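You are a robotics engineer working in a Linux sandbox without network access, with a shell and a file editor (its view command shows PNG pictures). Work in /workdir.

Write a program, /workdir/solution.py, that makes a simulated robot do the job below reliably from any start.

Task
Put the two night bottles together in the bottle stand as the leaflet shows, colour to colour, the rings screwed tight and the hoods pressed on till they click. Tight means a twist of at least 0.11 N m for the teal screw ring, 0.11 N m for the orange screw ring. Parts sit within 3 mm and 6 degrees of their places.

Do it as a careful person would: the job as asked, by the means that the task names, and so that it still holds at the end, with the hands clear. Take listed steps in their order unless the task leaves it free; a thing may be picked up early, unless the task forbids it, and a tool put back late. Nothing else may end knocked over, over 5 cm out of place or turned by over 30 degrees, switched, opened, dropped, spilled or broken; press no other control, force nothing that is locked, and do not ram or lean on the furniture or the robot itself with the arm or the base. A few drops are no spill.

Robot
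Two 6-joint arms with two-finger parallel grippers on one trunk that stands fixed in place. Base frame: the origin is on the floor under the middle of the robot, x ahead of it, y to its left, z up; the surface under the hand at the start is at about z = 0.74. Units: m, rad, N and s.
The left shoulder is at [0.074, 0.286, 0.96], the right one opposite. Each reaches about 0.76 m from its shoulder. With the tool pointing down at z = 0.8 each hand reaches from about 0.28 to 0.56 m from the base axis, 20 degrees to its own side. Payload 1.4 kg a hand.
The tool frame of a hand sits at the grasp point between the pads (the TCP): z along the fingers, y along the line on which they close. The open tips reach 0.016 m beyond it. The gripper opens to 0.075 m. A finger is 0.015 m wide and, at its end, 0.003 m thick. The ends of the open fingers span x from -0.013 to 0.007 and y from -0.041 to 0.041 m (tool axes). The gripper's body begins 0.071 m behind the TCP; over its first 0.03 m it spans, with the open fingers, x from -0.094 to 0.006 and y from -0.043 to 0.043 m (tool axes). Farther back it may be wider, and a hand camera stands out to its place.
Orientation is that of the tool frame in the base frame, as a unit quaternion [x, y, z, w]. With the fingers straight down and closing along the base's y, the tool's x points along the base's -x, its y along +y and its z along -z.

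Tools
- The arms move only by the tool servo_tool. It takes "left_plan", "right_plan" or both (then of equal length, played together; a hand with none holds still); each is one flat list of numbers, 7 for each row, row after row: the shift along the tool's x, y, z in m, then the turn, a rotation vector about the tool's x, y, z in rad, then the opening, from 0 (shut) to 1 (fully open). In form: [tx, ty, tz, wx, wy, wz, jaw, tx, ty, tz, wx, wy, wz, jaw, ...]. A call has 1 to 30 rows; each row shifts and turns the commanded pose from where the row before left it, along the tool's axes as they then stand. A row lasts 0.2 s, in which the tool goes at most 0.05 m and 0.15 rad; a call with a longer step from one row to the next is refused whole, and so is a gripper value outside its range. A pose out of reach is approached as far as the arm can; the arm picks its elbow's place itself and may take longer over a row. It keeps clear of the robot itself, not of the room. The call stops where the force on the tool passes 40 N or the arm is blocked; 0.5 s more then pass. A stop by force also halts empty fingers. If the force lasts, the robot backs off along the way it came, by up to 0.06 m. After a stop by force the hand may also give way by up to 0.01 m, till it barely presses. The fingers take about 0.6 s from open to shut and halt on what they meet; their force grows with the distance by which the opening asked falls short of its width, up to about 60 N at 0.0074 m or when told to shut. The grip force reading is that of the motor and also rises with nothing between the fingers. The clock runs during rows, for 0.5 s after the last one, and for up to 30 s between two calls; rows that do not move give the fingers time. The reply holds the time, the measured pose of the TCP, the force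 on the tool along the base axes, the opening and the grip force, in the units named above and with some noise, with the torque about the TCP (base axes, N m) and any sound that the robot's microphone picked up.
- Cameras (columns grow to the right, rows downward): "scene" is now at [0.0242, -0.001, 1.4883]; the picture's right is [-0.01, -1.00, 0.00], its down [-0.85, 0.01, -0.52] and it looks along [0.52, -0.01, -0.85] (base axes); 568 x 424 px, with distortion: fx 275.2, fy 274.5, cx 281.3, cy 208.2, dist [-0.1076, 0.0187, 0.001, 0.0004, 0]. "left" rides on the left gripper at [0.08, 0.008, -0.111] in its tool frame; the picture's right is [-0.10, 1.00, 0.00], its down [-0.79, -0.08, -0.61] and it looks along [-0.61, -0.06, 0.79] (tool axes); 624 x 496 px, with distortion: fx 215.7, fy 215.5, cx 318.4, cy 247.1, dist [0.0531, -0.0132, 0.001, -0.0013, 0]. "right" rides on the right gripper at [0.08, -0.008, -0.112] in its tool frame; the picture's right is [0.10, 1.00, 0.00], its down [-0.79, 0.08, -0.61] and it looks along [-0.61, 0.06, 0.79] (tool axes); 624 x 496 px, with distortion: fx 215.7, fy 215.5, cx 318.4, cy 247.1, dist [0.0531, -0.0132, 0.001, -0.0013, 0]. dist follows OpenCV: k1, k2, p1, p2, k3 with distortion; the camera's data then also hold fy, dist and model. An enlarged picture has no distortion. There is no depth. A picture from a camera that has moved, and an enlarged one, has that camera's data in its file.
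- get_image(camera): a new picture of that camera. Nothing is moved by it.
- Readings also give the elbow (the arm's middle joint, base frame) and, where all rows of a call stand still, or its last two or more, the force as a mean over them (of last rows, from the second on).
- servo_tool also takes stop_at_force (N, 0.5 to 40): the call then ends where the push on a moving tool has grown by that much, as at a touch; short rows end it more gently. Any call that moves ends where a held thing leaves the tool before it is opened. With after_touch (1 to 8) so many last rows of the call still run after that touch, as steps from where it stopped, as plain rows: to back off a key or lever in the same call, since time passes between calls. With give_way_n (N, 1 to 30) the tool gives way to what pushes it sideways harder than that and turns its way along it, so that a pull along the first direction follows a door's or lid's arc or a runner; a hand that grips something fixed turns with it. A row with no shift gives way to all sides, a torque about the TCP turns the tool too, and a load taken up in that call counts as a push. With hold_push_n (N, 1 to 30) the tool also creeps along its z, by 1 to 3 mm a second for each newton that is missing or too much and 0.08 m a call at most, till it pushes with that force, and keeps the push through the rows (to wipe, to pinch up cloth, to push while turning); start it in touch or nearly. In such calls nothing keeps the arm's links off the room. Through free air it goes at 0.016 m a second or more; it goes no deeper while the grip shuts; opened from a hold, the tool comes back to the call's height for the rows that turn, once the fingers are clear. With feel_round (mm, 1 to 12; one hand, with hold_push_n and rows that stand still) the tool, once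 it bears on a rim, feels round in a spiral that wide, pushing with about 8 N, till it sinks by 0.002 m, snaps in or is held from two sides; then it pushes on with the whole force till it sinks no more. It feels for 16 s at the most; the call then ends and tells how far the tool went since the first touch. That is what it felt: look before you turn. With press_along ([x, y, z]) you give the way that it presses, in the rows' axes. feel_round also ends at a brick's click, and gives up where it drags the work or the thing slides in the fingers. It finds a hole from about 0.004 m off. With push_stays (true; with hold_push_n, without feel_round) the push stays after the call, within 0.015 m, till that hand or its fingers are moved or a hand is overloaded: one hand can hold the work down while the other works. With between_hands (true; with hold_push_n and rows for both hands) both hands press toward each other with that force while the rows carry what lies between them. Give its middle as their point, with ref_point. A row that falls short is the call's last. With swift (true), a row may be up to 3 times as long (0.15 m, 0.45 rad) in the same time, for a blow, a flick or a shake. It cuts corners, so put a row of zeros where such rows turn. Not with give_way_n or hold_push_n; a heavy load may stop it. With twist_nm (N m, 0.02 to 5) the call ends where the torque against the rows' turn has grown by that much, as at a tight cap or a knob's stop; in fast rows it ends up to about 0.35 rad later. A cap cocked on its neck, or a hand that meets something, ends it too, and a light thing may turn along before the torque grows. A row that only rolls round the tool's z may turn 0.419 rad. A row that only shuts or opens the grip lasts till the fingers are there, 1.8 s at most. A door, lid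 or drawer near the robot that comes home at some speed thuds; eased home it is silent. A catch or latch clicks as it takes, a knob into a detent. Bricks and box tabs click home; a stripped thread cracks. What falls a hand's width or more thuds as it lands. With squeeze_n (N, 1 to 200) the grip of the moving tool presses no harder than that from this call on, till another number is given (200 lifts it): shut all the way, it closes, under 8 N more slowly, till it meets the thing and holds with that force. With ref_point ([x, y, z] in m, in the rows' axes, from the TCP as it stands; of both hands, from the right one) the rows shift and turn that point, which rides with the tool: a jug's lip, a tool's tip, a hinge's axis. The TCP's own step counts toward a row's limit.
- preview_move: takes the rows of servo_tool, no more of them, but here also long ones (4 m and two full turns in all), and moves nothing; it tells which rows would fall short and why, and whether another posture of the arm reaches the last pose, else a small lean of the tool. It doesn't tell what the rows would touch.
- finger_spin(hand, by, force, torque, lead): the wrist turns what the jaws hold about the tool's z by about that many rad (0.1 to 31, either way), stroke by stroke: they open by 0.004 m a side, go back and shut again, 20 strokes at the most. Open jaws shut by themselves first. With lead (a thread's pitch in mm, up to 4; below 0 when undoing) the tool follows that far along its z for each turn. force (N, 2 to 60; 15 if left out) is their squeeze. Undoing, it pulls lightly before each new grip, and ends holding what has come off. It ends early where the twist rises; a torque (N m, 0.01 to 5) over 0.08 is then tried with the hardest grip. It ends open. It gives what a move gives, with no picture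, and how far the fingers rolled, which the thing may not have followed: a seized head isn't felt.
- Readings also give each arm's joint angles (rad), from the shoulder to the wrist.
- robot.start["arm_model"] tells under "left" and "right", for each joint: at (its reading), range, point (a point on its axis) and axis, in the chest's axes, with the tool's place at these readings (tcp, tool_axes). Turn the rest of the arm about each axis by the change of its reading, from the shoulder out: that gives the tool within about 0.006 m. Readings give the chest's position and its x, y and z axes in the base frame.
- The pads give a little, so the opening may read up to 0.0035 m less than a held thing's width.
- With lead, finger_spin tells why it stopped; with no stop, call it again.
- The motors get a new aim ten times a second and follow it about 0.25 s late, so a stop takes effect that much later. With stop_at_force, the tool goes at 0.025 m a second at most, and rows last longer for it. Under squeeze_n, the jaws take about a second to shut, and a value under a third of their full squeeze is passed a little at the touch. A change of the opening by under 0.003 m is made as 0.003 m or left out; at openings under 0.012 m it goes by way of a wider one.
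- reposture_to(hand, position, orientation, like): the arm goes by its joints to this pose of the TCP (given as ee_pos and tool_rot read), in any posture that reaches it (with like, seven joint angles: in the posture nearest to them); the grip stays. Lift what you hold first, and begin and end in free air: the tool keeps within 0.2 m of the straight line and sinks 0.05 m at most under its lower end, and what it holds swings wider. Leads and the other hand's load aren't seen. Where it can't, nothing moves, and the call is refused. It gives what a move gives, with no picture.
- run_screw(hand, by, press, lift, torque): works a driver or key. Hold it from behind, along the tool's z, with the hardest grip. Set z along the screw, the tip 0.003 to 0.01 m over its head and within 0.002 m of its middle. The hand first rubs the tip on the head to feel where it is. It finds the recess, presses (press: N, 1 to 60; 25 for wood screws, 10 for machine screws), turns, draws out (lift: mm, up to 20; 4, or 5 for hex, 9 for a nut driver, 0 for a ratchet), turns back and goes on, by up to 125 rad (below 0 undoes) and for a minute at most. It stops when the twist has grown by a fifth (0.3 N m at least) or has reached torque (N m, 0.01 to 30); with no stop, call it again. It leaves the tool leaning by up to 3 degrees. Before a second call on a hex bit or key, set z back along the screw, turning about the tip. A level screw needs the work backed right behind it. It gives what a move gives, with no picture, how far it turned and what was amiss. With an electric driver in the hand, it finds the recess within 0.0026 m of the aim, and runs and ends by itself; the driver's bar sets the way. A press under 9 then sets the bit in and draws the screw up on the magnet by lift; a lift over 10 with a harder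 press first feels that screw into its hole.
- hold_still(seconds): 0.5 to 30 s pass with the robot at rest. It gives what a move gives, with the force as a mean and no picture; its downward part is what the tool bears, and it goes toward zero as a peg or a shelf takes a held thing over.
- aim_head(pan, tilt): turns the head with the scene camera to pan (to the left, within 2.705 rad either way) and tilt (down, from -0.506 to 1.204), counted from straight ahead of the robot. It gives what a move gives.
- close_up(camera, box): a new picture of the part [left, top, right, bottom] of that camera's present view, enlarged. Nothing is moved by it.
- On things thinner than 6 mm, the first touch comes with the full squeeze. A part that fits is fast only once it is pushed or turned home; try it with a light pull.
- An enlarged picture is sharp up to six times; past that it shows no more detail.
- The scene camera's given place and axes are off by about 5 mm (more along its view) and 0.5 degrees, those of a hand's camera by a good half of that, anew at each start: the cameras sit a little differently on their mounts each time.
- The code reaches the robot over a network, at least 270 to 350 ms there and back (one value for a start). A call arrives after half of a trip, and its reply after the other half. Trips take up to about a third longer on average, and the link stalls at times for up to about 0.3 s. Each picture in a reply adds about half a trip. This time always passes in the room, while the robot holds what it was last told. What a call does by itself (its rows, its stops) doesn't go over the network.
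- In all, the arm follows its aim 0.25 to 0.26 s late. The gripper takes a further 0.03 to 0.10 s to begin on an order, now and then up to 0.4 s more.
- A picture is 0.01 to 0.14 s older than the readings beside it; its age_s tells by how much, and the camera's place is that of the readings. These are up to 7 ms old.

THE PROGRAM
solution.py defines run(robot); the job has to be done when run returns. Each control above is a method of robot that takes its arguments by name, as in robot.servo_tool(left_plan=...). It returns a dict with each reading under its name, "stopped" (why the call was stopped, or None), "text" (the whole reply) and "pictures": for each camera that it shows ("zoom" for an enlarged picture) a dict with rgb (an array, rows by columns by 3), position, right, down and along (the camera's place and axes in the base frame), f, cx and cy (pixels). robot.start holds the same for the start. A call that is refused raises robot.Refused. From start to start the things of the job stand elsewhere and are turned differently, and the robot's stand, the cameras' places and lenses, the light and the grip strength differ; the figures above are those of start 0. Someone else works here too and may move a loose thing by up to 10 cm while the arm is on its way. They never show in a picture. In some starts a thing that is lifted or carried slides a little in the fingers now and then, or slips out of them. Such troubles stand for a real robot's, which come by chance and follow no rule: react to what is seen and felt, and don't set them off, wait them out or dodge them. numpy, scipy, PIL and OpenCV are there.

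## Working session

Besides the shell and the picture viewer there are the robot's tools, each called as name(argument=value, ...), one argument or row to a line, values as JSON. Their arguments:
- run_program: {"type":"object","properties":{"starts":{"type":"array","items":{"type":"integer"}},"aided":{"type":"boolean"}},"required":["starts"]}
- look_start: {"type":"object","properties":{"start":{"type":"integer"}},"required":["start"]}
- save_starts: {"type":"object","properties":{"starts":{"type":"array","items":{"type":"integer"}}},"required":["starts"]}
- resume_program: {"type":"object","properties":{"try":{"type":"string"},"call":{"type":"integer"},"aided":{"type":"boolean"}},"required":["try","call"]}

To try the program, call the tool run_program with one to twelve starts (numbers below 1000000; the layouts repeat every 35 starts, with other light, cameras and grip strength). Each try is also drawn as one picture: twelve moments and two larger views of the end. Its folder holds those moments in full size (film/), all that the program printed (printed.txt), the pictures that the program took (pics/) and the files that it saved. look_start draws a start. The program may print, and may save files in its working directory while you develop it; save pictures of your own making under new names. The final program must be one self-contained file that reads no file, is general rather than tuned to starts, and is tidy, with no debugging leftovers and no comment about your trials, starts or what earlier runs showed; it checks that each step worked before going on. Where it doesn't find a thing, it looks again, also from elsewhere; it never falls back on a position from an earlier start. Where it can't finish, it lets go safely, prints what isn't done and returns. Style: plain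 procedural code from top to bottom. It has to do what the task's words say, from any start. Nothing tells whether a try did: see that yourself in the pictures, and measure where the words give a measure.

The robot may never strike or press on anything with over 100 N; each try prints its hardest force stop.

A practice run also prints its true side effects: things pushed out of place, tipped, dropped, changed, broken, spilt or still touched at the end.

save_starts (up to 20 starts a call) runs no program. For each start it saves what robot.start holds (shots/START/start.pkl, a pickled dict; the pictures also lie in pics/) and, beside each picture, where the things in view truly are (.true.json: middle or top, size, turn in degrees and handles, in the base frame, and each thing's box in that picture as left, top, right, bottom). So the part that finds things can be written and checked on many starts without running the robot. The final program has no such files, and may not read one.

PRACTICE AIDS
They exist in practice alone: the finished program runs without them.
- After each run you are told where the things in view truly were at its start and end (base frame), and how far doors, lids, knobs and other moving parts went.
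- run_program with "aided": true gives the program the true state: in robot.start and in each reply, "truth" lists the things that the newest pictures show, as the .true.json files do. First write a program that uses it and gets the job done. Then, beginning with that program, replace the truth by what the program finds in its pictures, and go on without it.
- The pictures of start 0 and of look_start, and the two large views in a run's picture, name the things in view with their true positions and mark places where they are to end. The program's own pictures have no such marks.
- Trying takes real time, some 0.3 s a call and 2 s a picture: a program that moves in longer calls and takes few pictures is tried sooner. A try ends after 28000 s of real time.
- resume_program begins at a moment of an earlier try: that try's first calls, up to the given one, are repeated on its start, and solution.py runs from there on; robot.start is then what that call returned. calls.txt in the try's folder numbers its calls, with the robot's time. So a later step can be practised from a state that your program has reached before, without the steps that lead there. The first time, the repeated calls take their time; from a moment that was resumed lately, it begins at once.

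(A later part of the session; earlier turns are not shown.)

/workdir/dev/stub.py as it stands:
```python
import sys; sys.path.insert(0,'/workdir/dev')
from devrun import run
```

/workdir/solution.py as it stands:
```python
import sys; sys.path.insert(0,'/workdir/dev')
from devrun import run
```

```bash
cd /workdir; cat src/f_plan.py
```

```text
# ---------------------------------------------------------------- planning

AZIMUTHS = np.radians(np.arange(0, 360, 10))
CRUISE = TABLE + 0.118      # over this height the hands clear whatever stands loose on the table
FAR = 0.03                  # clearances are not worked out beyond this


def piece_points(slabs, spacing):
    """Points on the surface of a convex piece of the gripper."""
    points = []
    for a, b in zip(slabs, slabs[1:]):
        for t in np.linspace(0, 1, int(abs(a[0] - b[0]) / spacing) + 2):
            z, x0, x1, y0, y1 = np.add(np.multiply(a, 1 - t), np.multiply(b, t))
            xs, ys = (np.linspace(low, high, int((high - low) / spacing) + 2) for low, high in ((x0, x1), (y0, y1)))
            points += [(x, y, z) for x in xs for y in ys if t == 0 or x in xs[[0, -1]] or y in ys[[0, -1]]]
    return np.array(points) / 1000


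FINGER_POINTS = np.vstack([piece_points(slabs, spacing) for slabs, spacing in zip(FINGER_PIECES, (6, 10, 22))])
BODY_POINTS = np.vstack([piece_points(slabs, 16) for slabs in BODY_PIECES])


def gripper_points(opening):
    finger = FINGER_POINTS + [0, opening / 2, 0]
    return np.vstack([finger, finger * [1, -1, 1], BODY_POINTS]).astype(np.float32)


def part_distance(kind, local):
    table = SHAPES[kind].distance
    r = np.minimum(np.hypot(local[..., 0], local[..., 1]) * 1000 + 0.5, table.shape[1] - 1)
    return table[np.clip(local[..., 2] * 1000 + 40.5, 0, len(table) - 1).astype(int), r.astype(int)]


def free_distance(points, skip=()):
    """How far points are from the nearest obstacle over the table, up to FAR."""
    flat = points.reshape(-1, 3)
    x, y, z = np.ascontiguousarray(flat.T)
    distance = np.minimum(np.maximum(x - 0.18, z - 0.9), FAR)
    distance = np.minimum(distance, np.maximum(np.hypot(x - 0.06, np.abs(y) - 0.3) - 0.07, z - 1.02))
    if S.leaflet is not None:
        depth, across, height = ((flat - S.leaflet[0]) @ S.leaflet[1]).T
        face = (height * LEAFLET[0] - depth * LEAFLET[2]) / np.hypot(LEAFLET[0], LEAFLET[2])
        distance = np.minimum(distance, np.max([face, np.abs(across) - LEAFLET[1] / 2, height - LEAFLET[2]], 0) - 0.006)
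    for kind, (length, width, thickness, corner) in PLATES.items():
        if plate_pose(kind):
            p, R = plate_pose(kind)
            near = np.flatnonzero(z < TABLE + thickness + FAR)
            local = (flat[near] - p) @ R
            aside = np.linalg.norm(np.maximum(np.abs(local[:, :2]) - [length / 2, width / 2] + corner, 0), axis=1)
            distance[near] = np.minimum(distance[near], np.maximum(aside - corner, local[:, 2] - thickness))
    for name, part in S.parts.items():
        if located(name) and name not in skip and part.parent not in SIDE:
            p, R, _ = frame(name)
            shape = SHAPES[part.kind]
            middle, bound = p + R[:, 2] * shape.height / 2, np.hypot(shape.radius, shape.height / 2) + FAR
            near = np.flatnonzero((np.abs(x - middle[0]) < bound) & (np.abs(y - middle[1]) < bound)
                                  & (z < middle[2] + bound))
            distance[near] = np.minimum(distance[near], part_distance(part.kind, (flat[near] - p) @ R))
    return distance.reshape(points.shape[:-1])


def placed(points, p, R):
    """Points of the tool frame in the base frame, for each of the poses p, R."""
    return p[..., None, :].astype(np.float32) + points @ np.swapaxes(R, -1, -2).astype(np.float32)


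def reach_margin(hand, p, R):
    """How far the arm is from its nearest limit at these poses, in rad, allowing for its readings' error."""
    (now, turned, _), read = frame(hand), S.arms[hand].read
    joints, spare = solve_arm(hand, p + R @ ((read[0] - now) @ turned), R @ (turned.T @ read[1]))
    return np.minimum(np.minimum(joints - JOINT_LOW, JOINT_HIGH - joints).min(-1), spare * 4.5)


def way_in(R):
    """The direction, nearest to the vertical, in which open jaws can leave what lies between them."""
    return unit(UP - R[..., 1] * R[..., 2:, 1])


def hover_rise(hand, p, R, least):
    """How far over p the tool hovers: by least, and on to the cruising height as far as the arm reaches."""
    heights = np.linspace(max(least, CRUISE - p[2] - (moving_points(hand) @ R[2]).min()), least, 8)
    margins = reach_margin(hand, p + heights[:, None] * UP, np.broadcast_to(R, (8, 3, 3)))
    return heights[np.argmax(np.minimum(margins, 0.08))]


def grip_table(grip):
    """Tool poses for a grip, in the part's frame, by lean and azimuth."""
    height, width, _, leans = GRIPS[grip]
    R = tool_axes(AZIMUTHS, leans[:, None])
    overlap = np.minimum(0.003 + 0.005 * ramp(np.abs(leans), 0.8, 1.5), width / 3)
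    on_axis = np.stack([0.0007 + 0.003 * np.sin(leans), 0 * leans, 0.016 - overlap], -1)
    p = -np.einsum("laij,lj->lai", R, on_axis)
    p[..., 2] = height - (R[..., 2, :] @ np.array([[0.0065, 0, 0.016], [-0.005, 0, 0.016]]).T).min(-1)
    return p, R


def rate(hand, p, R, opening, rise, skip):
    """The cost of working at each of these tool poses and of rising from it; infinite where it can't be done."""
    way = way_in(R)
    margin = np.min([reach_margin(hand, p + shift, R) for shift in (-0.004 * UP, way * 0.04, UP * rise)], 0)
    points = gripper_points(opening)
    need = np.interp(points[:, 2], [-0.06, 0.01], [0.007, 0.002])
    over_table = (p[..., 2:] + R[..., 2, :] @ points.T - TABLE - need).min(-1)
    able = (margin > 0.03) & (way[..., 2] > 0.5) & (R[..., 2, 2] < 0.1) & (over_table > -0.0035)
    path = p[able][:, None] + way[able][:, None] * np.array([0, 0.012, 0.03, 0.055])[:, None]
    cloud = placed(points, path, R[able][:, None])
    room = (free_distance(cloud, skip) - need).min((1, 2), initial=FAR)
    room = np.minimum(room, np.maximum(4 * over_table[able], over_table[able] - 0.0015) + 0.002)
    slant = np.arccos(np.clip(-R[able][:, 2, 2], -1, 1))
    cost = np.full(able.shape, np.inf)
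    tightness = np.where(room > -0.007, 2 * ramp(-room, -0.014, 0) ** 2 + 2000 * np.maximum(-room, 0), np.inf)
    cost[able] = (tightness + 0.08 / margin[able] + slant * (slant + 0.3 + (R[able][:, 2, 0] > 0))
                  + 2 * R[able][:, 2, 1] ** 2 + 0.1 * np.abs(solve_arm(hand, p[able], R[able])[0][:, 5]))
    return cost


def jaw_widths(grip):
    """Openings for going round a part: a roomy one and one for tight places."""
    widest = 2 * SHAPES[grip].radius if grip in SHAPES else 0
    return min(OPEN, max(GRIPS[grip][1] + 0.022, widest + 0.014)), GRIPS[grip][1] + 0.009


def stack_of(name):
    """The socket that a part belongs on, and what is seated there."""
    names = [f"{S.parts[name].colour} {kind}" for kind in SEATS]
    return [f"{S.parts[name].colour} socket", *(other for other in names if S.parts[other].seated and other != name)]


def seat_of(name):
    """A part's place on the stand: its pose there, what it rests on and goes down past, and how far."""
    below, height, depth, close = SEATS[S.parts[name].kind]
    base = f"{S.parts[name].colour} {below}"
    return SimpleNamespace(pose=lambda: (frame(base)[0] + UP * height, np.eye(3)), base=base, support=stack_of(name),
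                           depth=depth, close=close, cost=0.0)


def spot_for(p, R, height, cost):
    """A place over the table, in the form that seat_of gives, with the cost of the work that is left from there."""
    return SimpleNamespace(pose=lambda: (p + UP * height, R), support=[], depth=0.02, cost=cost + 100 * height)


def rate_grips(hand, grip, pose, opening, rise, skip):
    """The cost of each tool pose of grip_table on a part at this pose."""
    p, R = grip_table(grip)
    return rate(hand, pose[0] + p @ pose[1].T, pose[1] @ R, opening, rise, skip)


def cheapest(plans):
    return min((plan for plan in plans if plan and np.isfinite(plan.cost)), key=lambda plan: plan.cost, default=None)


def rate_picks(name, pose, grips):
    """The cost of every way to pick up a part at this pose, by hand, grip and opening."""
    skip = [name, *stack_of(name)] if S.parts[name].parent in S.parts else [name]
    return {(hand, grip, opening): rate_grips(hand, grip, pose, opening, 0.045, skip) + extra
            for hand in SIDE for grip in grips for opening, extra in zip(jaw_widths(grip), (0, 0.8))}


def plan_move(name, picks, place):
    """The best of these picks for taking a part to the place; None if there is none."""
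    plans, there = [], {}
    for (hand, grip, opening), cost in picks.items():
        if np.isfinite(cost).any():
            if (hand, grip) not in there:
                there[hand, grip] = rate_grips(hand, grip, place.pose(), jaw_widths(grip)[1], place.depth + 0.015,
                                               [name, *place.support]).min(1, keepdims=True)
            total = cost + there[hand, grip] + place.cost
            best = np.unravel_index(total.argmin(), total.shape)
            plans.append(SimpleNamespace(cost=total[best], hand=hand, grip=grip, opening=opening, index=best))
    return cheapest(plans)


def free_spots(name):
    """Points on the table that have room round them, the best first."""
    grid = table_grid((0.3, 0.56), (-0.42, 0.43), 0.02).reshape(-1, 3)
    room = np.full(len(grid), 0.13)
    for other, part in S.parts.items():
        if other != name and part.known and part.parent is None:
            size = {"socket": 0.06, "sleeve": 0.04}.get(part.kind, 0.03)
            room = np.minimum(room, np.linalg.norm((grid - middle_of(other))[:, :2], axis=1) - size)
    merit, spots = room - 0.15 * np.linalg.norm(grid - [0.42, 0, TABLE], axis=1), []
    while len(spots) < 5 and merit.max() > -0.01:
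        spots.append(grid[merit.argmax()])
        merit[np.linalg.norm(grid - spots[-1], axis=1) < 0.12] = -1
    return spots


def stopovers(name):
    """Places where a part can be let go on the table, by the cost of taking it on from there to its seat."""
    kind, stops = S.parts[name].kind, []
    for spot, (tilt, ways) in product(free_spots(name), RELEASES[kind].items()):
        for heading in np.radians(np.arange(0, 360, 30)):
            if tilt or not heading:
                pose = resting(kind, spot, np.radians(tilt), heading)
                onward = plan_move(name, rate_picks(name, pose, [kind]), seat_of(name))
                cost = onward.cost + 0.5 if onward else 20 + tilt / 30
            stops += [spot_for(*resting(kind, spot, np.radians(held), heading), height, cost + abs(held - tilt) / 30)
                      for held, height in ways if held or not heading]
    return sorted(stops, key=lambda stop: stop.cost)


def plan_pick(name):
    """How to pick a part up, and where to put it down first if it can't go to its seat in that grip."""
    kind, pose = S.parts[name].kind, frame(name)[:2]
    picks = rate_picks(name, pose, [kind])
    best, stops = plan_move(name, picks, seat_of(name)), None
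    if best is None or best.cost > 4.5:
        picks.update(rate_picks(name, pose, SPARE_GRIPS.get(kind, ())))
        least = min(cost.min() for cost in picks.values())
        candidates = stopovers(name) if least + 2 < (best.cost if best else np.inf) else []
        for stop in candidates:
            plan = plan_move(name, picks, stop) if best is None or least + stop.cost + 0.5 < best.cost else None
            if plan and (best is None or plan.cost < best.cost):
                best, stops = plan, candidates
    require(best is not None, f"the {name} can't be reached")
    return best, stops


def held_by(hand):
    return next((name for name, part in S.parts.items() if part.known and part.parent == hand), None)


def moving_points(hand):
    """Points of the gripper and of what it holds, in the tool frame."""
    points, name = gripper_points(S.reply[hand + "_opening"]), held_by(hand)
    if name is None:
        return points
    (p, R, _), (foot, axes, _) = frame(hand), frame(name)
    return np.vstack([points, (foot + SHAPES[S.parts[name].kind].skin[::17] @ axes.T - p) @ R]).astype(np.float32)


def raised(hand, p, R, rise):
    """The joints' readings for a pose that is raised, and drawn towards the shoulder as far as that takes."""
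    spots = p + UP * rise + np.arange(0, 0.25 if rise else 0.01, 0.01)[:, None] * unit((shoulder(hand) - p) * [1, 1, 0])
    margins = reach_margin(hand, spots, np.broadcast_to(R, (len(spots), 3, 3)))
    joints = solve_arm(hand, *reading_for(hand, spots[np.argmax(np.minimum(margins, 0.06))], R))[0]
    return np.clip(joints, JOINT_LOW + 0.02, JOINT_HIGH - 0.02)


def plan_route(hand, p, R):
    """Poses to command for a path to p, R that is straight in the joints, by way of higher poses if need be."""
    (now, turned, _), read, routes = frame(hand), S.arms[hand].read, []
    points = ((placed(moving_points(hand), now, turned) - read[0]) @ read[1]).astype(np.float32)
    for first, second in ((0, 0), (0.03, 0.03), (0.07, 0), (0, 0.07), (0.07, 0.07), (0.12, 0.12), (0.18, 0.18)):
        stations = [S.arms[hand].joints, raised(hand, now, turned, first), raised(hand, p, R, second),
                    raised(hand, p, R, 0)]
        joints = np.vstack([np.linspace(a, b, int(np.abs(b - a).max() / 0.03) + 2)
                            for a, b in zip(stations, stations[1:])])
        spots, axes = (np.array(column) for column in zip(*(arm_frames(hand, q)[2:] for q in joints)))
        cloud = placed(points, spots, axes)
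        room = np.minimum(free_distance(cloud), cloud[..., 2] - CRUISE + FAR).min(1)
        steps = np.maximum(np.linalg.norm(np.diff(spots, axis=0), axis=1), 0.3 * np.abs(np.diff(joints, axis=0)).max(1))
        gone = np.r_[0, np.cumsum(steps)]
        wanted = np.minimum(np.minimum(room[0] + 0.2 * gone, room[-1] + 0.2 * (gone[-1] - gone)) - 0.004, 0.022)
        marks = np.searchsorted(gone, np.linspace(0, gone[-1], int(gone[-1] / 0.03) + 2)[1:-1])
        routes.append(((room - wanted).min(), [(spots[i], axes[i]) for i in [*marks, -1]]))
        if routes[-1][0] >= 0:
            break
    return max(routes, key=lambda route: route[0])[1]
```

```bash
cd /workdir; cat src/g_steps.py
```

```text
# ---------------------------------------------------------------- keeping track of the parts

def missing():
    return [name for name, part in S.parts.items() if not part.known and part.kind != "sleeve"]


def forget(name):
    """Notes that the place of a part is no longer known, nor that of its twin on the same plate."""
    kind = S.parts[name].kind
    for lost in [f"{colour} {kind}" for colour in COLOURS] if kind in PLATES else [name]:
        S.parts[lost].known, S.parts[lost].parent = False, None


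def observe_all(view, names):
    """Takes in these parts. If a hand's picture shows them badly, that hand may be far from where it is read."""
    before, trials = (S.x, S.P), []
    for number in range(min(len(names), 3) + 1 if view.camera in SIDE else 1):
        S.x, S.P = before[0].copy(), before[1].copy()
        if number:
            loosen(view.camera + " posture", 4 * POSTURE_ERROR)
        first = max(number - 1, 0)
        fits = observe(view, names[first:] + names[:first])
        trials.append((np.mean([fit.quality for fit in fits.values()] or [1]) - 0.08 * bool(number), fits, S.x, S.P))
        if trials[-1][0] > 0.55:
            break
    _, fits, S.x, S.P = max(trials, key=lambda trial: trial[0])
    return fits


def check_table(view):
    """Takes in the parts on the table and the stand, and forgets those that should show plainly but don't."""
    distances = {name: np.linalg.norm(middle_of(name) - view.p) for name, part in S.parts.items()
                 if located(name) and part.parent not in SIDE and in_picture(view, middle_of(name), -40)}
    for name, fit in observe_all(view, sorted(distances, key=distances.get)).items():
        part = S.parts[name]
        plain = fit.share > 0.55 and view.f[0] / distances[name] > 500
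        if plain and fit.quality < 0.25 and part.parent is None and (view.camera == "scene" or part.doubts < 2):
            part.doubts += 1
            forget(name)


def survey():
    """Finds the parts with the head's camera, and any that it doesn't show with the hands' cameras."""
    for hand in SIDE:
        park(hand)
    S.leaflet = find_leaflet(whole_view("scene"))
    tiles = [enlarged_view("scene", np.array([0.47, y, TABLE]), 0.27) for y in (0.33, 0, -0.33)]
    for tile in tiles:
        check_table(tile)
    search(tiles)
    for name in S.parts:
        if located(name) and S.parts[name].parent is None and frame(name)[1][2, 2] < 0.95:
            check_table(enlarged_view("scene", middle_of(name), 0.07))
    for hand, side in SIDE.items():
        for x, y, azimuth in ((0.33, 0.42, -0.5), (0.4, 0.2, -0.3), (0.4, 0.0, -0.7), (0.3, 0.1, -1.3)):
            if missing() and held_by(hand) is None:
                travel(hand, np.array([x, y * side, 0.97]), tool_axes(azimuth * side, 0.1))
                search([whole_view(hand)])
        park(hand)
    S.surveyed = True


def look_round(hand):
    """Checks with the hand's camera that the things on the table are still where they were."""
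    before = missing()
    check_table(whole_view(hand))
    lost = [name for name in missing() if name not in before]
    require(not lost, "no longer in the same place: " + ", ".join(lost))


def watch(hand, name):
    """Takes the idle hand to where its camera sees the work on a part across the view of the working hand."""
    eye, work = OTHER[hand], middle_of(name) * [1, 1, 0] + UP * (TABLE + 0.1)
    own = unit(work - aim(S.whole[hand]).p)
    busy = np.vstack([arm_balls(hand, S.arms[hand].joints), placed(moving_points(hand)[::9], *frame(hand)[:2])])
    marks = work + np.array([(x, y, z) for x in (-1, 1) for y in (-1, 1) for z in (-3, -1.5, 0, 1, 2)]) * 0.02
    others = [(SHAPES[part.kind], *frame(other)[:2]) for other, part in S.parts.items()
              if located(other) and np.linalg.norm((middle_of(other) - work)[:2]) > 0.04]
    stations = []
    for bearing, distance, askance, lean in product(SIDE[hand] * np.radians(np.arange(20, 161, 10)),
                                                    (0.26, 0.33, 0.42), (0, 0.6, -0.6), (0.3, 0.6, 0.9)):
        p = work + [-distance * np.cos(bearing), -distance * np.sin(bearing), 0.1]
        R = tool_axes(bearing + askance, lean)
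        if reach_margin(eye, p, R) < 0.15:
            continue
        body = np.vstack([arm_balls(eye, solve_arm(eye, p, R)[0]), placed(gripper_points(OPEN)[::9], p, R)])
        if np.linalg.norm(body[:, None] - busy, axis=-1).min() > 0.17 and free_distance(body[6:]).min() > 0.025:
            camera = p + R @ S.arms[eye].mount[0]
            hidden = np.any([hidden_by_gripper(p, R, OPEN, marks, camera, True), hidden_by_arm(hand, marks, camera, False),
                             *(hidden_by(shape, (marks - at) @ axes, (camera - at) @ axes) for shape, at, axes in others)], 0)
            across = np.linalg.norm(np.cross(own, unit(work - camera)))
            stations.append((across - distance - hidden.mean() - 0.2 * abs(askance) - 0.1 * abs(lean - 0.6), p, R))
    if stations:
        S.arms[eye].jaw = 1.0
        travel(eye, *max(stations, key=lambda station: station[0])[1:])
        look_round(eye)
        S.arms[eye].watching = True


def close_views(hand, name):
    """Enlarged pictures of a part, from the other hand if it watches, and from the working hand."""
    middle, views = middle_of(name), []
    if S.arms[OTHER[hand]].watching:
        half = (middle[2] - TABLE) / 2
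        views.append(enlarged_view(OTHER[hand], middle - UP * (half - 0.02), half + 0.025))
    radius = max(0.055, SHAPES[S.parts[name].kind].height * 0.75)
    return [*views, enlarged_view(hand, middle - UP * 0.01, radius)]


def freedoms(name, shift, swing):
    """The ways in which a part can move, as changes of its state. In the jaws it moves along the pads only."""
    part, foot = S.parts[name], S.x[S.block[name]][:3]
    if part.parent in SIDE:
        return np.vstack([np.eye(5)[[0, 2]] * shift, np.r_[np.cross([0, 1, 0], foot - [0, 0, 0.01]), 0, 1] * swing])
    a, b = part.R[:, :2].T * GRIPS[part.kind][0]
    return np.vstack([np.eye(3, 5) * shift, np.r_[b, 1, 0] * swing, np.r_[-a, 0, 1] * swing])


def refit(name, views, moves):
    """Fits a part that may have made these moves, from several first guesses. True if it shows in the views."""
    block, before, trials = S.block[name], (S.x, S.P), []
    for spread, offset, handicap in [(0.2, 0, 0), (1, 0, 0.03), *((0.6, move, 0.07) for move in np.r_[moves, -moves])]:
        S.x, S.P = before[0].copy(), before[1].copy()
        S.x[block] += 2 * offset
        S.P[block, block] += spread ** 2 * moves.T @ moves
        for view in views:
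            observe(view, [name])
        fits = [fit for fit in (fit_part(view, name) for view in views) if fit]
        score = np.mean([fit.quality - 0.01 * fit.surprise for fit in fits] or [0]) - handicap
        trials.append((score, any(fit.good for fit in fits), S.x, S.P))
        if len(trials) > 1 and max(trial[0] for trial in trials) > 0.68:
            break
    _, seen, *best = max(trials, key=lambda trial: trial[0])
    S.x, S.P = best if seen else before
    return seen


def look_closely(hand, name, shift, swing, support=()):
    """Fits the support, and a part that may have shifted and swung, in enlarged pictures. True if the part shows."""
    views = close_views(hand, name)
    fits = [fit for view in views for fit in (observe if view.camera == hand else observe_all)(view, support).values()]
    if fits and not any(fit.good for fit in fits):
        forget(support[0])
        raise Setback("the stand is not where it was")
    return refit(name, views, freedoms(name, shift, swing))


def look_for(hand, name, shift, swing, support=()):
    """Looks closely at a part that is not held, and gives it up for lost if it does not show."""
    if not look_closely(hand, name, shift, swing, support):
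        forget(name)
        raise Setback(f"the {name} is not where it should be")


# ---------------------------------------------------------------- picking and placing

def go_over(hand, p, R, least):
    """Parks the other hand, takes this one to hover over the pose, and looks round."""
    park(OTHER[hand])
    travel(hand, p + UP * hover_rise(hand, p, R, least), R)
    look_round(hand)


def close_on(hand, grip):
    """Shuts the jaws. Returns how much wider they stand than the part should let them: 0 if they have it."""
    _, width, squeeze, _ = GRIPS[grip]
    set_jaws(hand, 0, rest=6, squeeze_n=squeeze)
    spare = S.reply[hand + "_opening"] - width
    return spare - np.clip(spare, -max(0.0035, width * (0.28 if grip in SOFT else 0.1)), 0.002)


def take_hold(hand, name, grip):
    """Notes that a part now rides with the hand, square between the pads."""
    (p, R, _), (foot, axes, _) = frame(hand), frame(name)
    across, axis = np.array([0.0, 1, 0]), unit(axes[:, 2] @ R * [1, 0, 1])
    put_part(name, hand, (foot - p) @ R * [1, 0, 1], [0.001, 0.0003, 0.001, 0.008, 0.02],
             np.stack([np.cross(across, axis), across, axis], -1))
    S.parts[name].grip = grip


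def pick(name, plan):
    hand, below = plan.hand, S.parts[name].parent
    offset, hold = (table[plan.index] for table in grip_table(plan.grip))
    way = way_in(frame(name)[1] @ hold)

    def goal(short=0.0):
        foot, axes, _ = frame(name)
        p, R = foot + axes @ offset + way * short, axes @ hold
        lowest = placed(gripper_points(plan.opening), p, R)[:, 2].min()
        return p + UP * max(0, TABLE + 0.001 - lowest), R

    S.arms[hand].jaw = plan.opening / OPEN
    loosen(name, [0.003, 0.003, 0, 0, 0])
    go_over(hand, *goal(0.045), 0.005)
    require(approach(hand, lambda: goal(0.045), UP, 0, 0.015), f"the fingers meet something over the {name}")
    look_for(hand, name, 0.003, 0.08)
    require(approach(hand, goal, way, 0.022, 0.015), f"the fingers meet something at the {name}")
    look_for(hand, name, 0.002, 0.03)
    approach(hand, goal, way, 0.008, 0.007)
    for short in (0, 0.0025):
        look_for(hand, name, 0.0015, 0.02)
        line_up(hand, lambda: goal(short), way, 0, 0.0013)
        spare = close_on(hand, plan.grip)
        if spare <= 0 or short:
            break
        set_jaws(hand, plan.opening, rest=4)
        rise(hand, 0.012, way)
    require(spare == 0, f"the jaws did not close on the {name} as they should")
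    take_hold(hand, name, plan.grip)
    rise(hand, hover_rise(hand, *frame(hand)[:2], seat_of(name).depth + 0.01 if below else 0.04))


def carrying_pose(hand, name, foot, axes, spin):
    """The tool pose that has the held part at foot, axes, with the jaws turned by spin about its axis."""
    (p, R, _), (own_foot, own_axes, _) = frame(hand), frame(name)
    across = R[:, 1] @ own_axes
    M = axes @ rot(UP * (spin - np.arctan2(-across[0], across[1]))) @ own_axes.T
    return foot + M @ (p - own_foot), M @ R


def plan_carry(hand, name, place):
    """The best way to hold a part at a place in the present grip: its cost, and the tool's goal as a function."""
    p, R = map(np.array, zip(*(carrying_pose(hand, name, *place.pose(), spin) for spin in AZIMUTHS)))
    cost = rate(hand, p, R, jaw_widths(S.parts[name].grip)[1], place.depth + 0.015, place.support)
    return SimpleNamespace(cost=cost.min() + place.cost, place=place,
                           goal=lambda: carrying_pose(hand, name, *place.pose(), AZIMUTHS[cost.argmin()]))


def misfit(name):
    """How far a part is off its seat: aside, upwards, and in tilt."""
    foot, axes, _ = frame(name)
    miss = foot + (axes[:, 2] - UP) * GRIPS[S.parts[name].kind][0] - seat_of(name).pose()[0]
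    return np.array([np.linalg.norm(miss[:2]), miss[2], np.arccos(min(1, axes[2, 2]))])


def lose_hold(name):
    """Notes that a part has left the hand. If it was over its seat, that is where it is looked for first."""
    base = seat_of(name).base
    over_seat = located(base) and misfit(name)[0] < 0.02
    forget(name)
    if over_seat:
        put_part(name, base, UP * SEATS[S.parts[name].kind][1], [0.0005] * 3 + [0.005] * 2)


def let_go(hand, name):
    """Opens the jaws and lifts the hand clear."""
    unload(hand)
    set_jaws(hand, jaw_widths(S.parts[name].grip)[1] + 0.004, rest=4)
    lose_hold(name)
    rise(hand, 0.05, way_in(frame(hand)[1]))


def put_down(name, places=None):
    """Puts a held part down on a free spot of the table, so that it can be picked up in another grip."""
    hand = S.parts[name].parent
    carry = cheapest(plan_carry(hand, name, place) for place in places or stopovers(name))
    require(carry is not None, f"there is no room to put the {name} down")
    go_over(hand, *carry.goal(), 0.035)
    look_closely(hand, name, 0.003, 0.08)
    approach(hand, carry.goal, UP, 0.012, 0.012)
    approach(hand, carry.goal, UP, 0.001, 0.004)
    let_go(hand, name)


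def bring(hand, name, carry):
    """Carries the held part over its seat and lowers it into it."""
    goal, place = carry.goal, carry.place
    go_over(hand, *goal(), place.depth + 0.015)
    watch(hand, name)
    require(look_closely(hand, name, 0.003, 0.08, place.support), f"the {name} does not show in the {hand} hand")
    if place.depth > place.close + 0.02:
        line_up(hand, goal, UP, place.depth + 0.004, 0.003)
    for _ in range(3):
        require(approach(hand, goal, UP, place.close + 0.013, 0.012), f"the {name} meets something on its way down")
        look_closely(hand, name, 0.002, 0.05, place.support)
        line_up(hand, goal, UP, place.close + 0.002, 0.001)
        approach(hand, goal, UP, 0, 0.005, steer=0)
        look_closely(hand, name, 0.002, 0.07, place.support)
        if np.all(misfit(name) < [0.005, 0.0045, 0.2 if S.parts[name].kind == "teat" else 0.09]):
            return
        rise(hand, max(0.01, place.close + 0.022 - misfit(name)[1]))
    raise Setback(f"the {name} does not go down into its place")


def press_home(hand):
    """Presses the held hood down, harder and harder, till it clicks."""
    set_jaws(hand, 0, squeeze_n=45)
    for _ in range(10):
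        if S.clicks or upward_force(hand) > 32:
            break
        bear_down(hand, 5)


def seat(name, carry):
    """Puts a held part in its place on the stand, and looks whether it sits right."""
    part, place = S.parts[name], carry.place
    hand, socket, spot = part.parent, place.support[0], UP * SEATS[part.kind][1]
    loosen(socket, [0.001, 0.001, 0, 0, 0])
    S.clicks = 0
    bring(hand, name, carry)
    if part.kind == "hood":
        press_home(hand)
    let_go(hand, name)
    loosen(socket, [0.0007, 0.0007, 0, 0, 0])
    look_for(hand, name, 0.002, 0.09, place.support)
    require(np.all(misfit(name) < [0.003, 0.0025, 0.08]), f"the {name} sits askew")
    require(part.kind != "hood" or S.clicks, f"the {name} did not click")
    part.seated, part.fast = True, part.kind != "ring"
    if part.kind == "teat":
        put_part(name, place.base, spot + S.x[S.block[name]][:3] * [1, 1, 0], [0.0007, 0.0007, 0.0003, 0.005, 0.005])
    else:
        put_part(name, place.base, spot, [0.0003, 0.0003, 0.0002 if part.fast else 0.001, 0.002, 0.002])


def fit_in(name):
    """Takes a part from wherever it is to its place on the stand, or to where it can be gripped better."""
    part, stops = S.parts[name], None
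    require(part.known, f"the {name} is not to be seen")
    if part.parent not in SIDE:
        plan, stops = plan_pick(name)
        pick(name, plan)
    elif part.attempts % 3 == 0:
        stops = stopovers(name)
    carry = plan_carry(part.parent, name, seat_of(name))
    if stops or np.isinf(carry.cost):
        put_down(name, stops)
    else:
        seat(name, carry)


# ---------------------------------------------------------------- screwing

def plan_strokes(name):
    """The hand, the lean and the range of azimuths that turn a ring best."""
    p, R = grip_table("ring's flange")
    p, leans, plans = p + seat_of(name).pose()[0] - UP * 0.002, GRIPS["ring's flange"][3], []
    for hand in SIDE:
        cost = rate(hand, p, R, OPEN, 0.05, [name, *stack_of(name)]) + 12 * (leans[:, None] - 0.2) ** 2
        for lean, start, count in product(range(len(leans)), range(len(AZIMUTHS)), range(5, 19)):
            worst = cost[lean, (start - np.arange(count + 1)) % len(AZIMUTHS)].max()
            plans.append(SimpleNamespace(cost=worst + 18 / (count - 2), hand=hand, lean=lean, start=AZIMUTHS[start],
                                         sweep=AZIMUTHS[count]))
    best = cheapest(plans)
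    require(best is not None, f"the {name} can't be reached for turning")
    return best


def press(hand, force):
    """Presses straight down with this force."""
    bear_down(hand, force - max(upward_force(hand), 0))
    play(hand, [], rest=6, hold_push_n=force, press_along=(-UP @ S.arms[hand].command[1]).tolist())


def screw_on(name):
    """Screws a ring down in strokes. The push keeps the bottle from turning along, and limits the twist."""
    plan, support = plan_strokes(name), stack_of(name)
    hand, (offset, hold) = plan.hand, (table[plan.lean, 0] for table in grip_table("ring's flange"))

    def goal(turned=0.0):
        spin = rot(UP * (plan.start - turned))
        return frame(name)[0] + spin @ offset, spin @ hold

    def turned_so_far():
        across = frame(hand)[1][:, 1]
        return (plan.start - np.arctan2(-across[0], across[1]) + 1) % (2 * np.pi) - 1

    def swing(last, force, **options):
        """Takes the tool round the ring's axis, from where it is."""
        angles = np.linspace(turned_so_far(), last, int(abs(last - turned_so_far()) / 0.095) + 2)
        poses = [braced(hand, *reading_for(hand, *goal(angle)), force) for angle in angles]
        p = S.arms[hand].command[0]
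        if force:
            options.update(turn=0.1, hold_push_n=force, press_along=(-UP @ poses[0][1]).tolist())
        return play(hand, [(p + spot - poses[0][0], axes) for spot, axes in poses[1:]], **options)

    def measure_height():
        loosen(name, [0, 0, 0.001, 0, 0])
        loosen(support[0], [0.0007, 0.0007, 0, 0, 0])
        require(look_closely(hand, name, 0.0005, 0.01, support), f"the {name} does not show on its bottle")
        return S.x[S.block[name]][2]

    S.arms[hand].jaw = 1.0
    go_over(hand, *goal(), 0.05)
    watch(hand, name)
    approach(hand, goal, UP, 0.012, 0.013)
    for _ in range(int(14 / plan.sweep) + 3):
        measure_height()
        line_up(hand, goal, UP, 0, 0.002)
        require(close_on(hand, "ring's flange") == 0, f"the jaws did not close on the {name} as they should")
        press(hand, 16)
        reply = swing(plan.sweep - 0.35, 16, rest=0, twist_nm=0.15)
        S.x[S.block[name]][2] -= THREAD_PITCH * turned_so_far() / (2 * np.pi)
        twist = 0.0
        if "torque" in (reply["stopped"] or ""):
            press(hand, 16)
            twist = swing(turned_so_far() + 0.35, 16, rest=0)[hand + "_ft_torque"][2]
        unload(hand)
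        set_jaws(hand, OPEN, rest=3)
        rise(hand, 0.008)
        if twist > 0.17 and measure_height() < TIGHT_HEIGHT + 0.0012:
            S.parts[name].fast = True
            return rise(hand, 0.045)
        check_move(hand, swing(0, 0, rest=4))
    raise Setback(f"the {name} does not get tight")


# ---------------------------------------------------------------- the job

def back_off():
    """Opens a hand that holds no part, and lifts both hands clear of the table."""
    for hand, arm in S.arms.items():
        if arm.jaw == 0:
            unload(hand)
            play(hand, [], rest=6)
            if held_by(hand) and not gripping(hand):
                lose_hold(held_by(hand))
            if not held_by(hand):
                set_jaws(hand, S.reply[hand + "_opening"] + 0.014, rest=3)
        p, R, _ = frame(hand)
        crowded = free_distance(placed(moving_points(hand), p, R)).min() < 0.012
        nudge(hand, UP * hover_rise(hand, p, R, 0.04 * crowded), step=0.012)


def attempt(step, *arguments):
    """Takes a step. After a setback it says what happened, and gets the hands clear for a new look at the table."""
    try:
        step(*arguments)
    except (Setback, S.robot.Refused) as setback:
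        print(setback)
        S.surveyed = False
        back_off()


def get_ready():
    """Turns the head to the table, and has each hand's camera look at its fingers till they show well."""
    call("aim_head", pan=0.0, tilt=1.02)
    for hand in SIDE:
        for y in (0.45, 0.35, 0.25):
            travel(hand, np.array([0.25, y * SIDE[hand], 1.0]), tool_axes(0, 0))
            picture = S.robot.close_up(camera=hand, box=[230, 170, 430, 330])["pictures"]["zoom"]
            if observe_fingers(take_in(hand, picture)):
                break


def share_out(a, b):
    """Tubes and teats have no colour: gives each bottle the one that is easier to bring to it."""
    picks = [rate_picks(name, frame(name)[:2], [S.parts[name].kind]) for name in (a, b)]
    plans = [plan_move(name, source, seat_of(name)) for name in (a, b) for source in picks]
    costs = [plan.cost if plan else 20 for plan in plans]
    if costs[1] + costs[2] < costs[0] + costs[3]:
        S.block[a], S.block[b], S.parts[a].R, S.parts[b].R = S.block[b], S.block[a], S.parts[b].R, S.parts[a].R


def still_to_do():
    """The parts that are not yet fitted, in the leaflet's order."""
    return [f"{colour} {kind}" for kind in SEATS for colour in COLOURS if not S.parts[f"{colour} {kind}"].fast]


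def next_step():
    """Works on one part of the kind whose turn it is: the one that is begun, else the one tried less often."""
    kind = S.parts[still_to_do()[0]].kind
    names = [name for name in still_to_do() if S.parts[name].kind == kind]
    name = min(names, key=lambda name: (S.parts[name].parent is None, S.parts[name].attempts))
    S.parts[name].attempts += 1
    if missing() or not S.surveyed:
        survey()
    require(plate_pose("socket") is not None, "the stand is not to be seen")
    if kind in ("tube", "teat") and len(names) == 2 and all(located(n) and not S.parts[n].parent for n in names):
        share_out(*names)
    if S.parts[name].seated:
        screw_on(name)
    else:
        fit_in(name)


def run(robot):
    cv2.setNumThreads(1)
    S.robot, S.surveyed = robot, False
    start_filter(robot.start)
    attempt(get_ready)
    while still_to_do() and max(S.parts[name].attempts for name in still_to_do()) < MOST_ATTEMPTS:
        attempt(next_step)
    for hand in [*SIDE] * 2:
        if held_by(hand):
            attempt(put_down, held_by(hand))
        attempt(park, hand)
    print("Not done: " + ", ".join(still_to_do()) if still_to_do() else "Both bottles are put together.")
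```

```bash
cd /workdir; cat dev/devrun.py; cp dev/stub.py solution.py; cp -r src src_v3
```

```text
"""development wrapper: the real program plus logging, overlays and checkpoints"""
import sys,traceback,builtins;sys.path.insert(0,'/workdir/dev')
import load
from load import *
G=load.__dict__
LOG=None
def log(*a):
    LOG.write(f'#{S.robot.n} '+' '.join(str(x) for x in a)+'\n');LOG.flush()
class Log:
    def __init__(s,robot,n=0): s.r=robot;s.start=robot.start;s.Refused=robot.Refused;s.n=n;s.truth=robot.start.get('truth');s.f=open('texts.txt','w')
    def __getattr__(s,name):
        def f(**k):
            s.n+=1
            r=getattr(s.r,name)(**k)
            if r.get('truth'): s.truth=r['truth']
            s.f.write(f"#{s.n} {name} { {a:(b if not a.endswith('_plan') else (len(b)//7,np.round(np.reshape(b,(-1,7))[:,:6].sum(0),4).tolist(),b[-1])) for a,b in k.items()} }\n{r['text']}\n\n");s.f.flush()
            extra=[l for l in r['text'].split('\n') if l and not l.startswith(('left_','right_','time_s','chest','head','left joints','right joints'))]
            if extra and name not in('get_image','close_up'): log('  TEXT',' '.join(extra)[:260])
            return r
        return f
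mm=lambda v:np.round(np.asarray(v)*1000,1).tolist()
def checkpoint(tag=''):
    d={k:v for k,v in S.__dict__.items() if k not in('robot','whole')}
    d['reply']={k:v for k,v in d['reply'].items() if k!='pictures'}
    d['whole']={c:SimpleNamespace(**{k:x for k,x in v.__dict__.items() if k not in('rgb','gx','gy','maps','free','off_plates')}) for c,v in S.whole.items()}
    pickle.dump(d,open(f'state_{S.robot.n}.pkl','wb'));log('CHECKPOINT',tag,'t',S.reply['time_s'],'cpu %.0f'%time.process_time())
def terr(n):
    if not S.robot.truth or not located(n): return ''
    c=middle_of(n);T=[t for t in S.robot.truth if t['name'].split()[-1]==S.parts[n].kind]
    if not T: return ''
    t=min(T,key=lambda t:np.linalg.norm(c-t['centre']));return 'true %s t%d est-true %s'%(np.round(np.array(t['centre'])*1000).astype(int).tolist(),t['tilt'],mm(c-t['centre']))
def wrap(name,before=None,after=None):
    f=G[name]
    def g(*a,**k):
        if before: before(*a,**k)
        r=f(*a,**k)
        if after: after(r,*a,**k)
        return r
    G[name]=g
def st(h):
    r=S.reply;return 'F %s T %s o %s/%s'%(np.round(r.get(h+'_mean force',r[h+'_ft_force']),1).tolist(),r[h+'_ft_torque'],r[h+'_opening'],r[h+'_gripper_force'])
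last={}
def obs_after(f,view,names):
    last['f']=f
    if not hasattr(view,'tag'): view.tag=S.robot.n if not any(v is view for v in last.get('views',[])) else S.robot.n-len(last['views'])+1+[v is view for v in last['views']].index(True);view.fits={}
    view.fits.update(f)
    if not last.get('quiet'): cv2.imwrite(f'o{view.tag:03d}.jpg',draw(view,view.fits))
def fs(views=None):
    F=[getattr(v,'fits',{}) for v in last['views']] if views is None else [last['f']]
    return ' | '.join(' '.join('%s:%.2f/%d%s'%(n[0]+n.split()[1][:3],f.quality,f.surprise,'' if f.good else '!') for n,f in fits.items()) for fits in F)
def state():
    d={k:v for k,v in S.__dict__.items() if k not in('robot','whole')}
    d['reply']={k:v for k,v in d['reply'].items() if k!='pictures'}
    return d
def cal(n):
    if os.path.exists('/workdir/dev/CAL'):
        V=[{k:(x.astype(np.float16) if k=='rgb' else x) for k,x in v.__dict__.items() if k not in('gx','gy','fits')} for v in last['views']]
        pickle.dump((n,state(),V,S.robot.truth),open(f'cal_{S.robot.n:03d}.pkl','wb'))
def inst():
    wrap('observe',after=obs_after)
    wrap('close_views',after=lambda r,h,n:last.update(views=r,fits=[]))
    def looked(r,h,n,*a):
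        for v in last['views']:
            f=fit_part(v,n)
            if f and hasattr(v,'fits'): v.fits[n]=f
            if hasattr(v,'fits'): cv2.imwrite(f'o{v.tag:03d}.jpg',draw(v,v.fits))
        log(' look',r,n,fs(),'x',mm(S.x[S.block[n]][:3]) if S.parts[n].parent else '',np.round(np.degrees(S.x[S.block[n]][3:]),1).tolist(),terr(n));cal(n)
    wrap('look_closely',after=looked)
    wrap('refit',before=lambda *a:last.update(quiet=1),after=lambda *a:last.update(quiet=0))
    wrap('watch',after=lambda r,h,n:log(' watch',S.arms[OTHER[h]].watching))
    wrap('press_home',after=lambda r,h:log('  pressed',mm(frame(h)[0]),st(h),S.clicks))
    wrap('observe_all',after=lambda f,v,n:last.update(f=f))
    wrap('check_table',after=lambda r,v:log(' check',v.camera,fs(1),'missing',missing() if len(missing())<12 else 'all'))
    wrap('search',after=lambda r,v:log(' search',v[0].camera,'missing',missing()))
    wrap('accept',after=lambda r,n,*a:log('  found',n,mm(middle_of(n)),'tilt %d'%np.degrees(np.arccos(frame(n)[1][2,2])),terr(n)))
    wrap('observe_fingers',after=lambda f,v:log(' fingers',v.camera,f,mm(S.x[S.block[v.camera+' camera']])))
    wrap('next_step',before=lambda:checkpoint('next '+still_to_do()[0]))
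    wrap('seat',before=lambda n,c:log('seat',n,'cost %.1f'%c.cost))
    wrap('put_down',before=lambda n,*a:log('put_down',n))
    wrap('pick',before=lambda n,p:log('pick',n,p.hand,p.grip,'lean',round(np.degrees(GRIPS[p.grip][3][p.index[0]])),'az',p.index[1]*10,'cost %.1f'%p.cost,'open',mm(p.opening)))
    wrap('plan_strokes',after=lambda r,n:log('strokes',n,r.hand,np.round(np.degrees([GRIPS['ring'][3][r.lean],r.start,r.sweep]))))
    wrap('travel',after=lambda r,h,p,R:log(' travel',h,mm(p),'miss',mm(p-frame(h)[0]),st(h)))
    wrap('approach',after=lambda r,h,goal,way,end,stride,**k:log('  appr',mm(end),r,'miss',mm(goal()[0]+way*end-frame(h)[0]),'rot %.1f'%np.degrees(np.linalg.norm(rotvec(goal()[1]@frame(h)[1].T))),st(h)))
    wrap('set_jaws',after=lambda r,h,w,**k:log('  jaws',mm(w),st(h)))
    wrap('press',after=lambda r,h,f:log('  press',mm(frame(h)[0]),st(h)))
    wrap('unload',before=lambda h:log('  unload from',mm(frame(h)[0]),st(h)),after=lambda r,h:log('  unloaded',mm(frame(h)[0]),st(h)))
    wrap('bear_down',after=lambda r,h,f:log('  bear %.0f'%f,mm(frame(h)[0]),st(h)))
    wrap('rise',after=lambda r,h,*a:log('  rise',st(h)))
    def pr(*a): log('PRINT',*a);builtins.print(f'#{S.robot.n}',*a)
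    G['print']=pr
def run(robot):
    global LOG
    LOG=open('log.txt','w');inst()
    s=os.getcwd().split('_start')[-1];cfg=json.load(open('/workdir/dev/resume.json')) if os.path.exists('/workdir/dev/resume.json') else {}
    try:
        if robot.start['time_s']>0.5:
            r,n=cfg[s];S.__dict__.update(pickle.load(open(f'/workdir/runs/{r}/state_{n}.pkl','rb')));S.robot=Log(robot,n)
            sv=S.surveyed;G['start_filter']=lambda r:None;G['get_ready']=lambda:setattr(S,'surveyed',sv);G['run'](S.robot)
        else:
            S.robot=Log(robot);G['run'](S.robot)
    except Exception:
        log(traceback.format_exc());builtins.print(traceback.format_exc()[-600:])
    log('END t',S.reply['time_s'],'cpu %.0f'%time.process_time())
```

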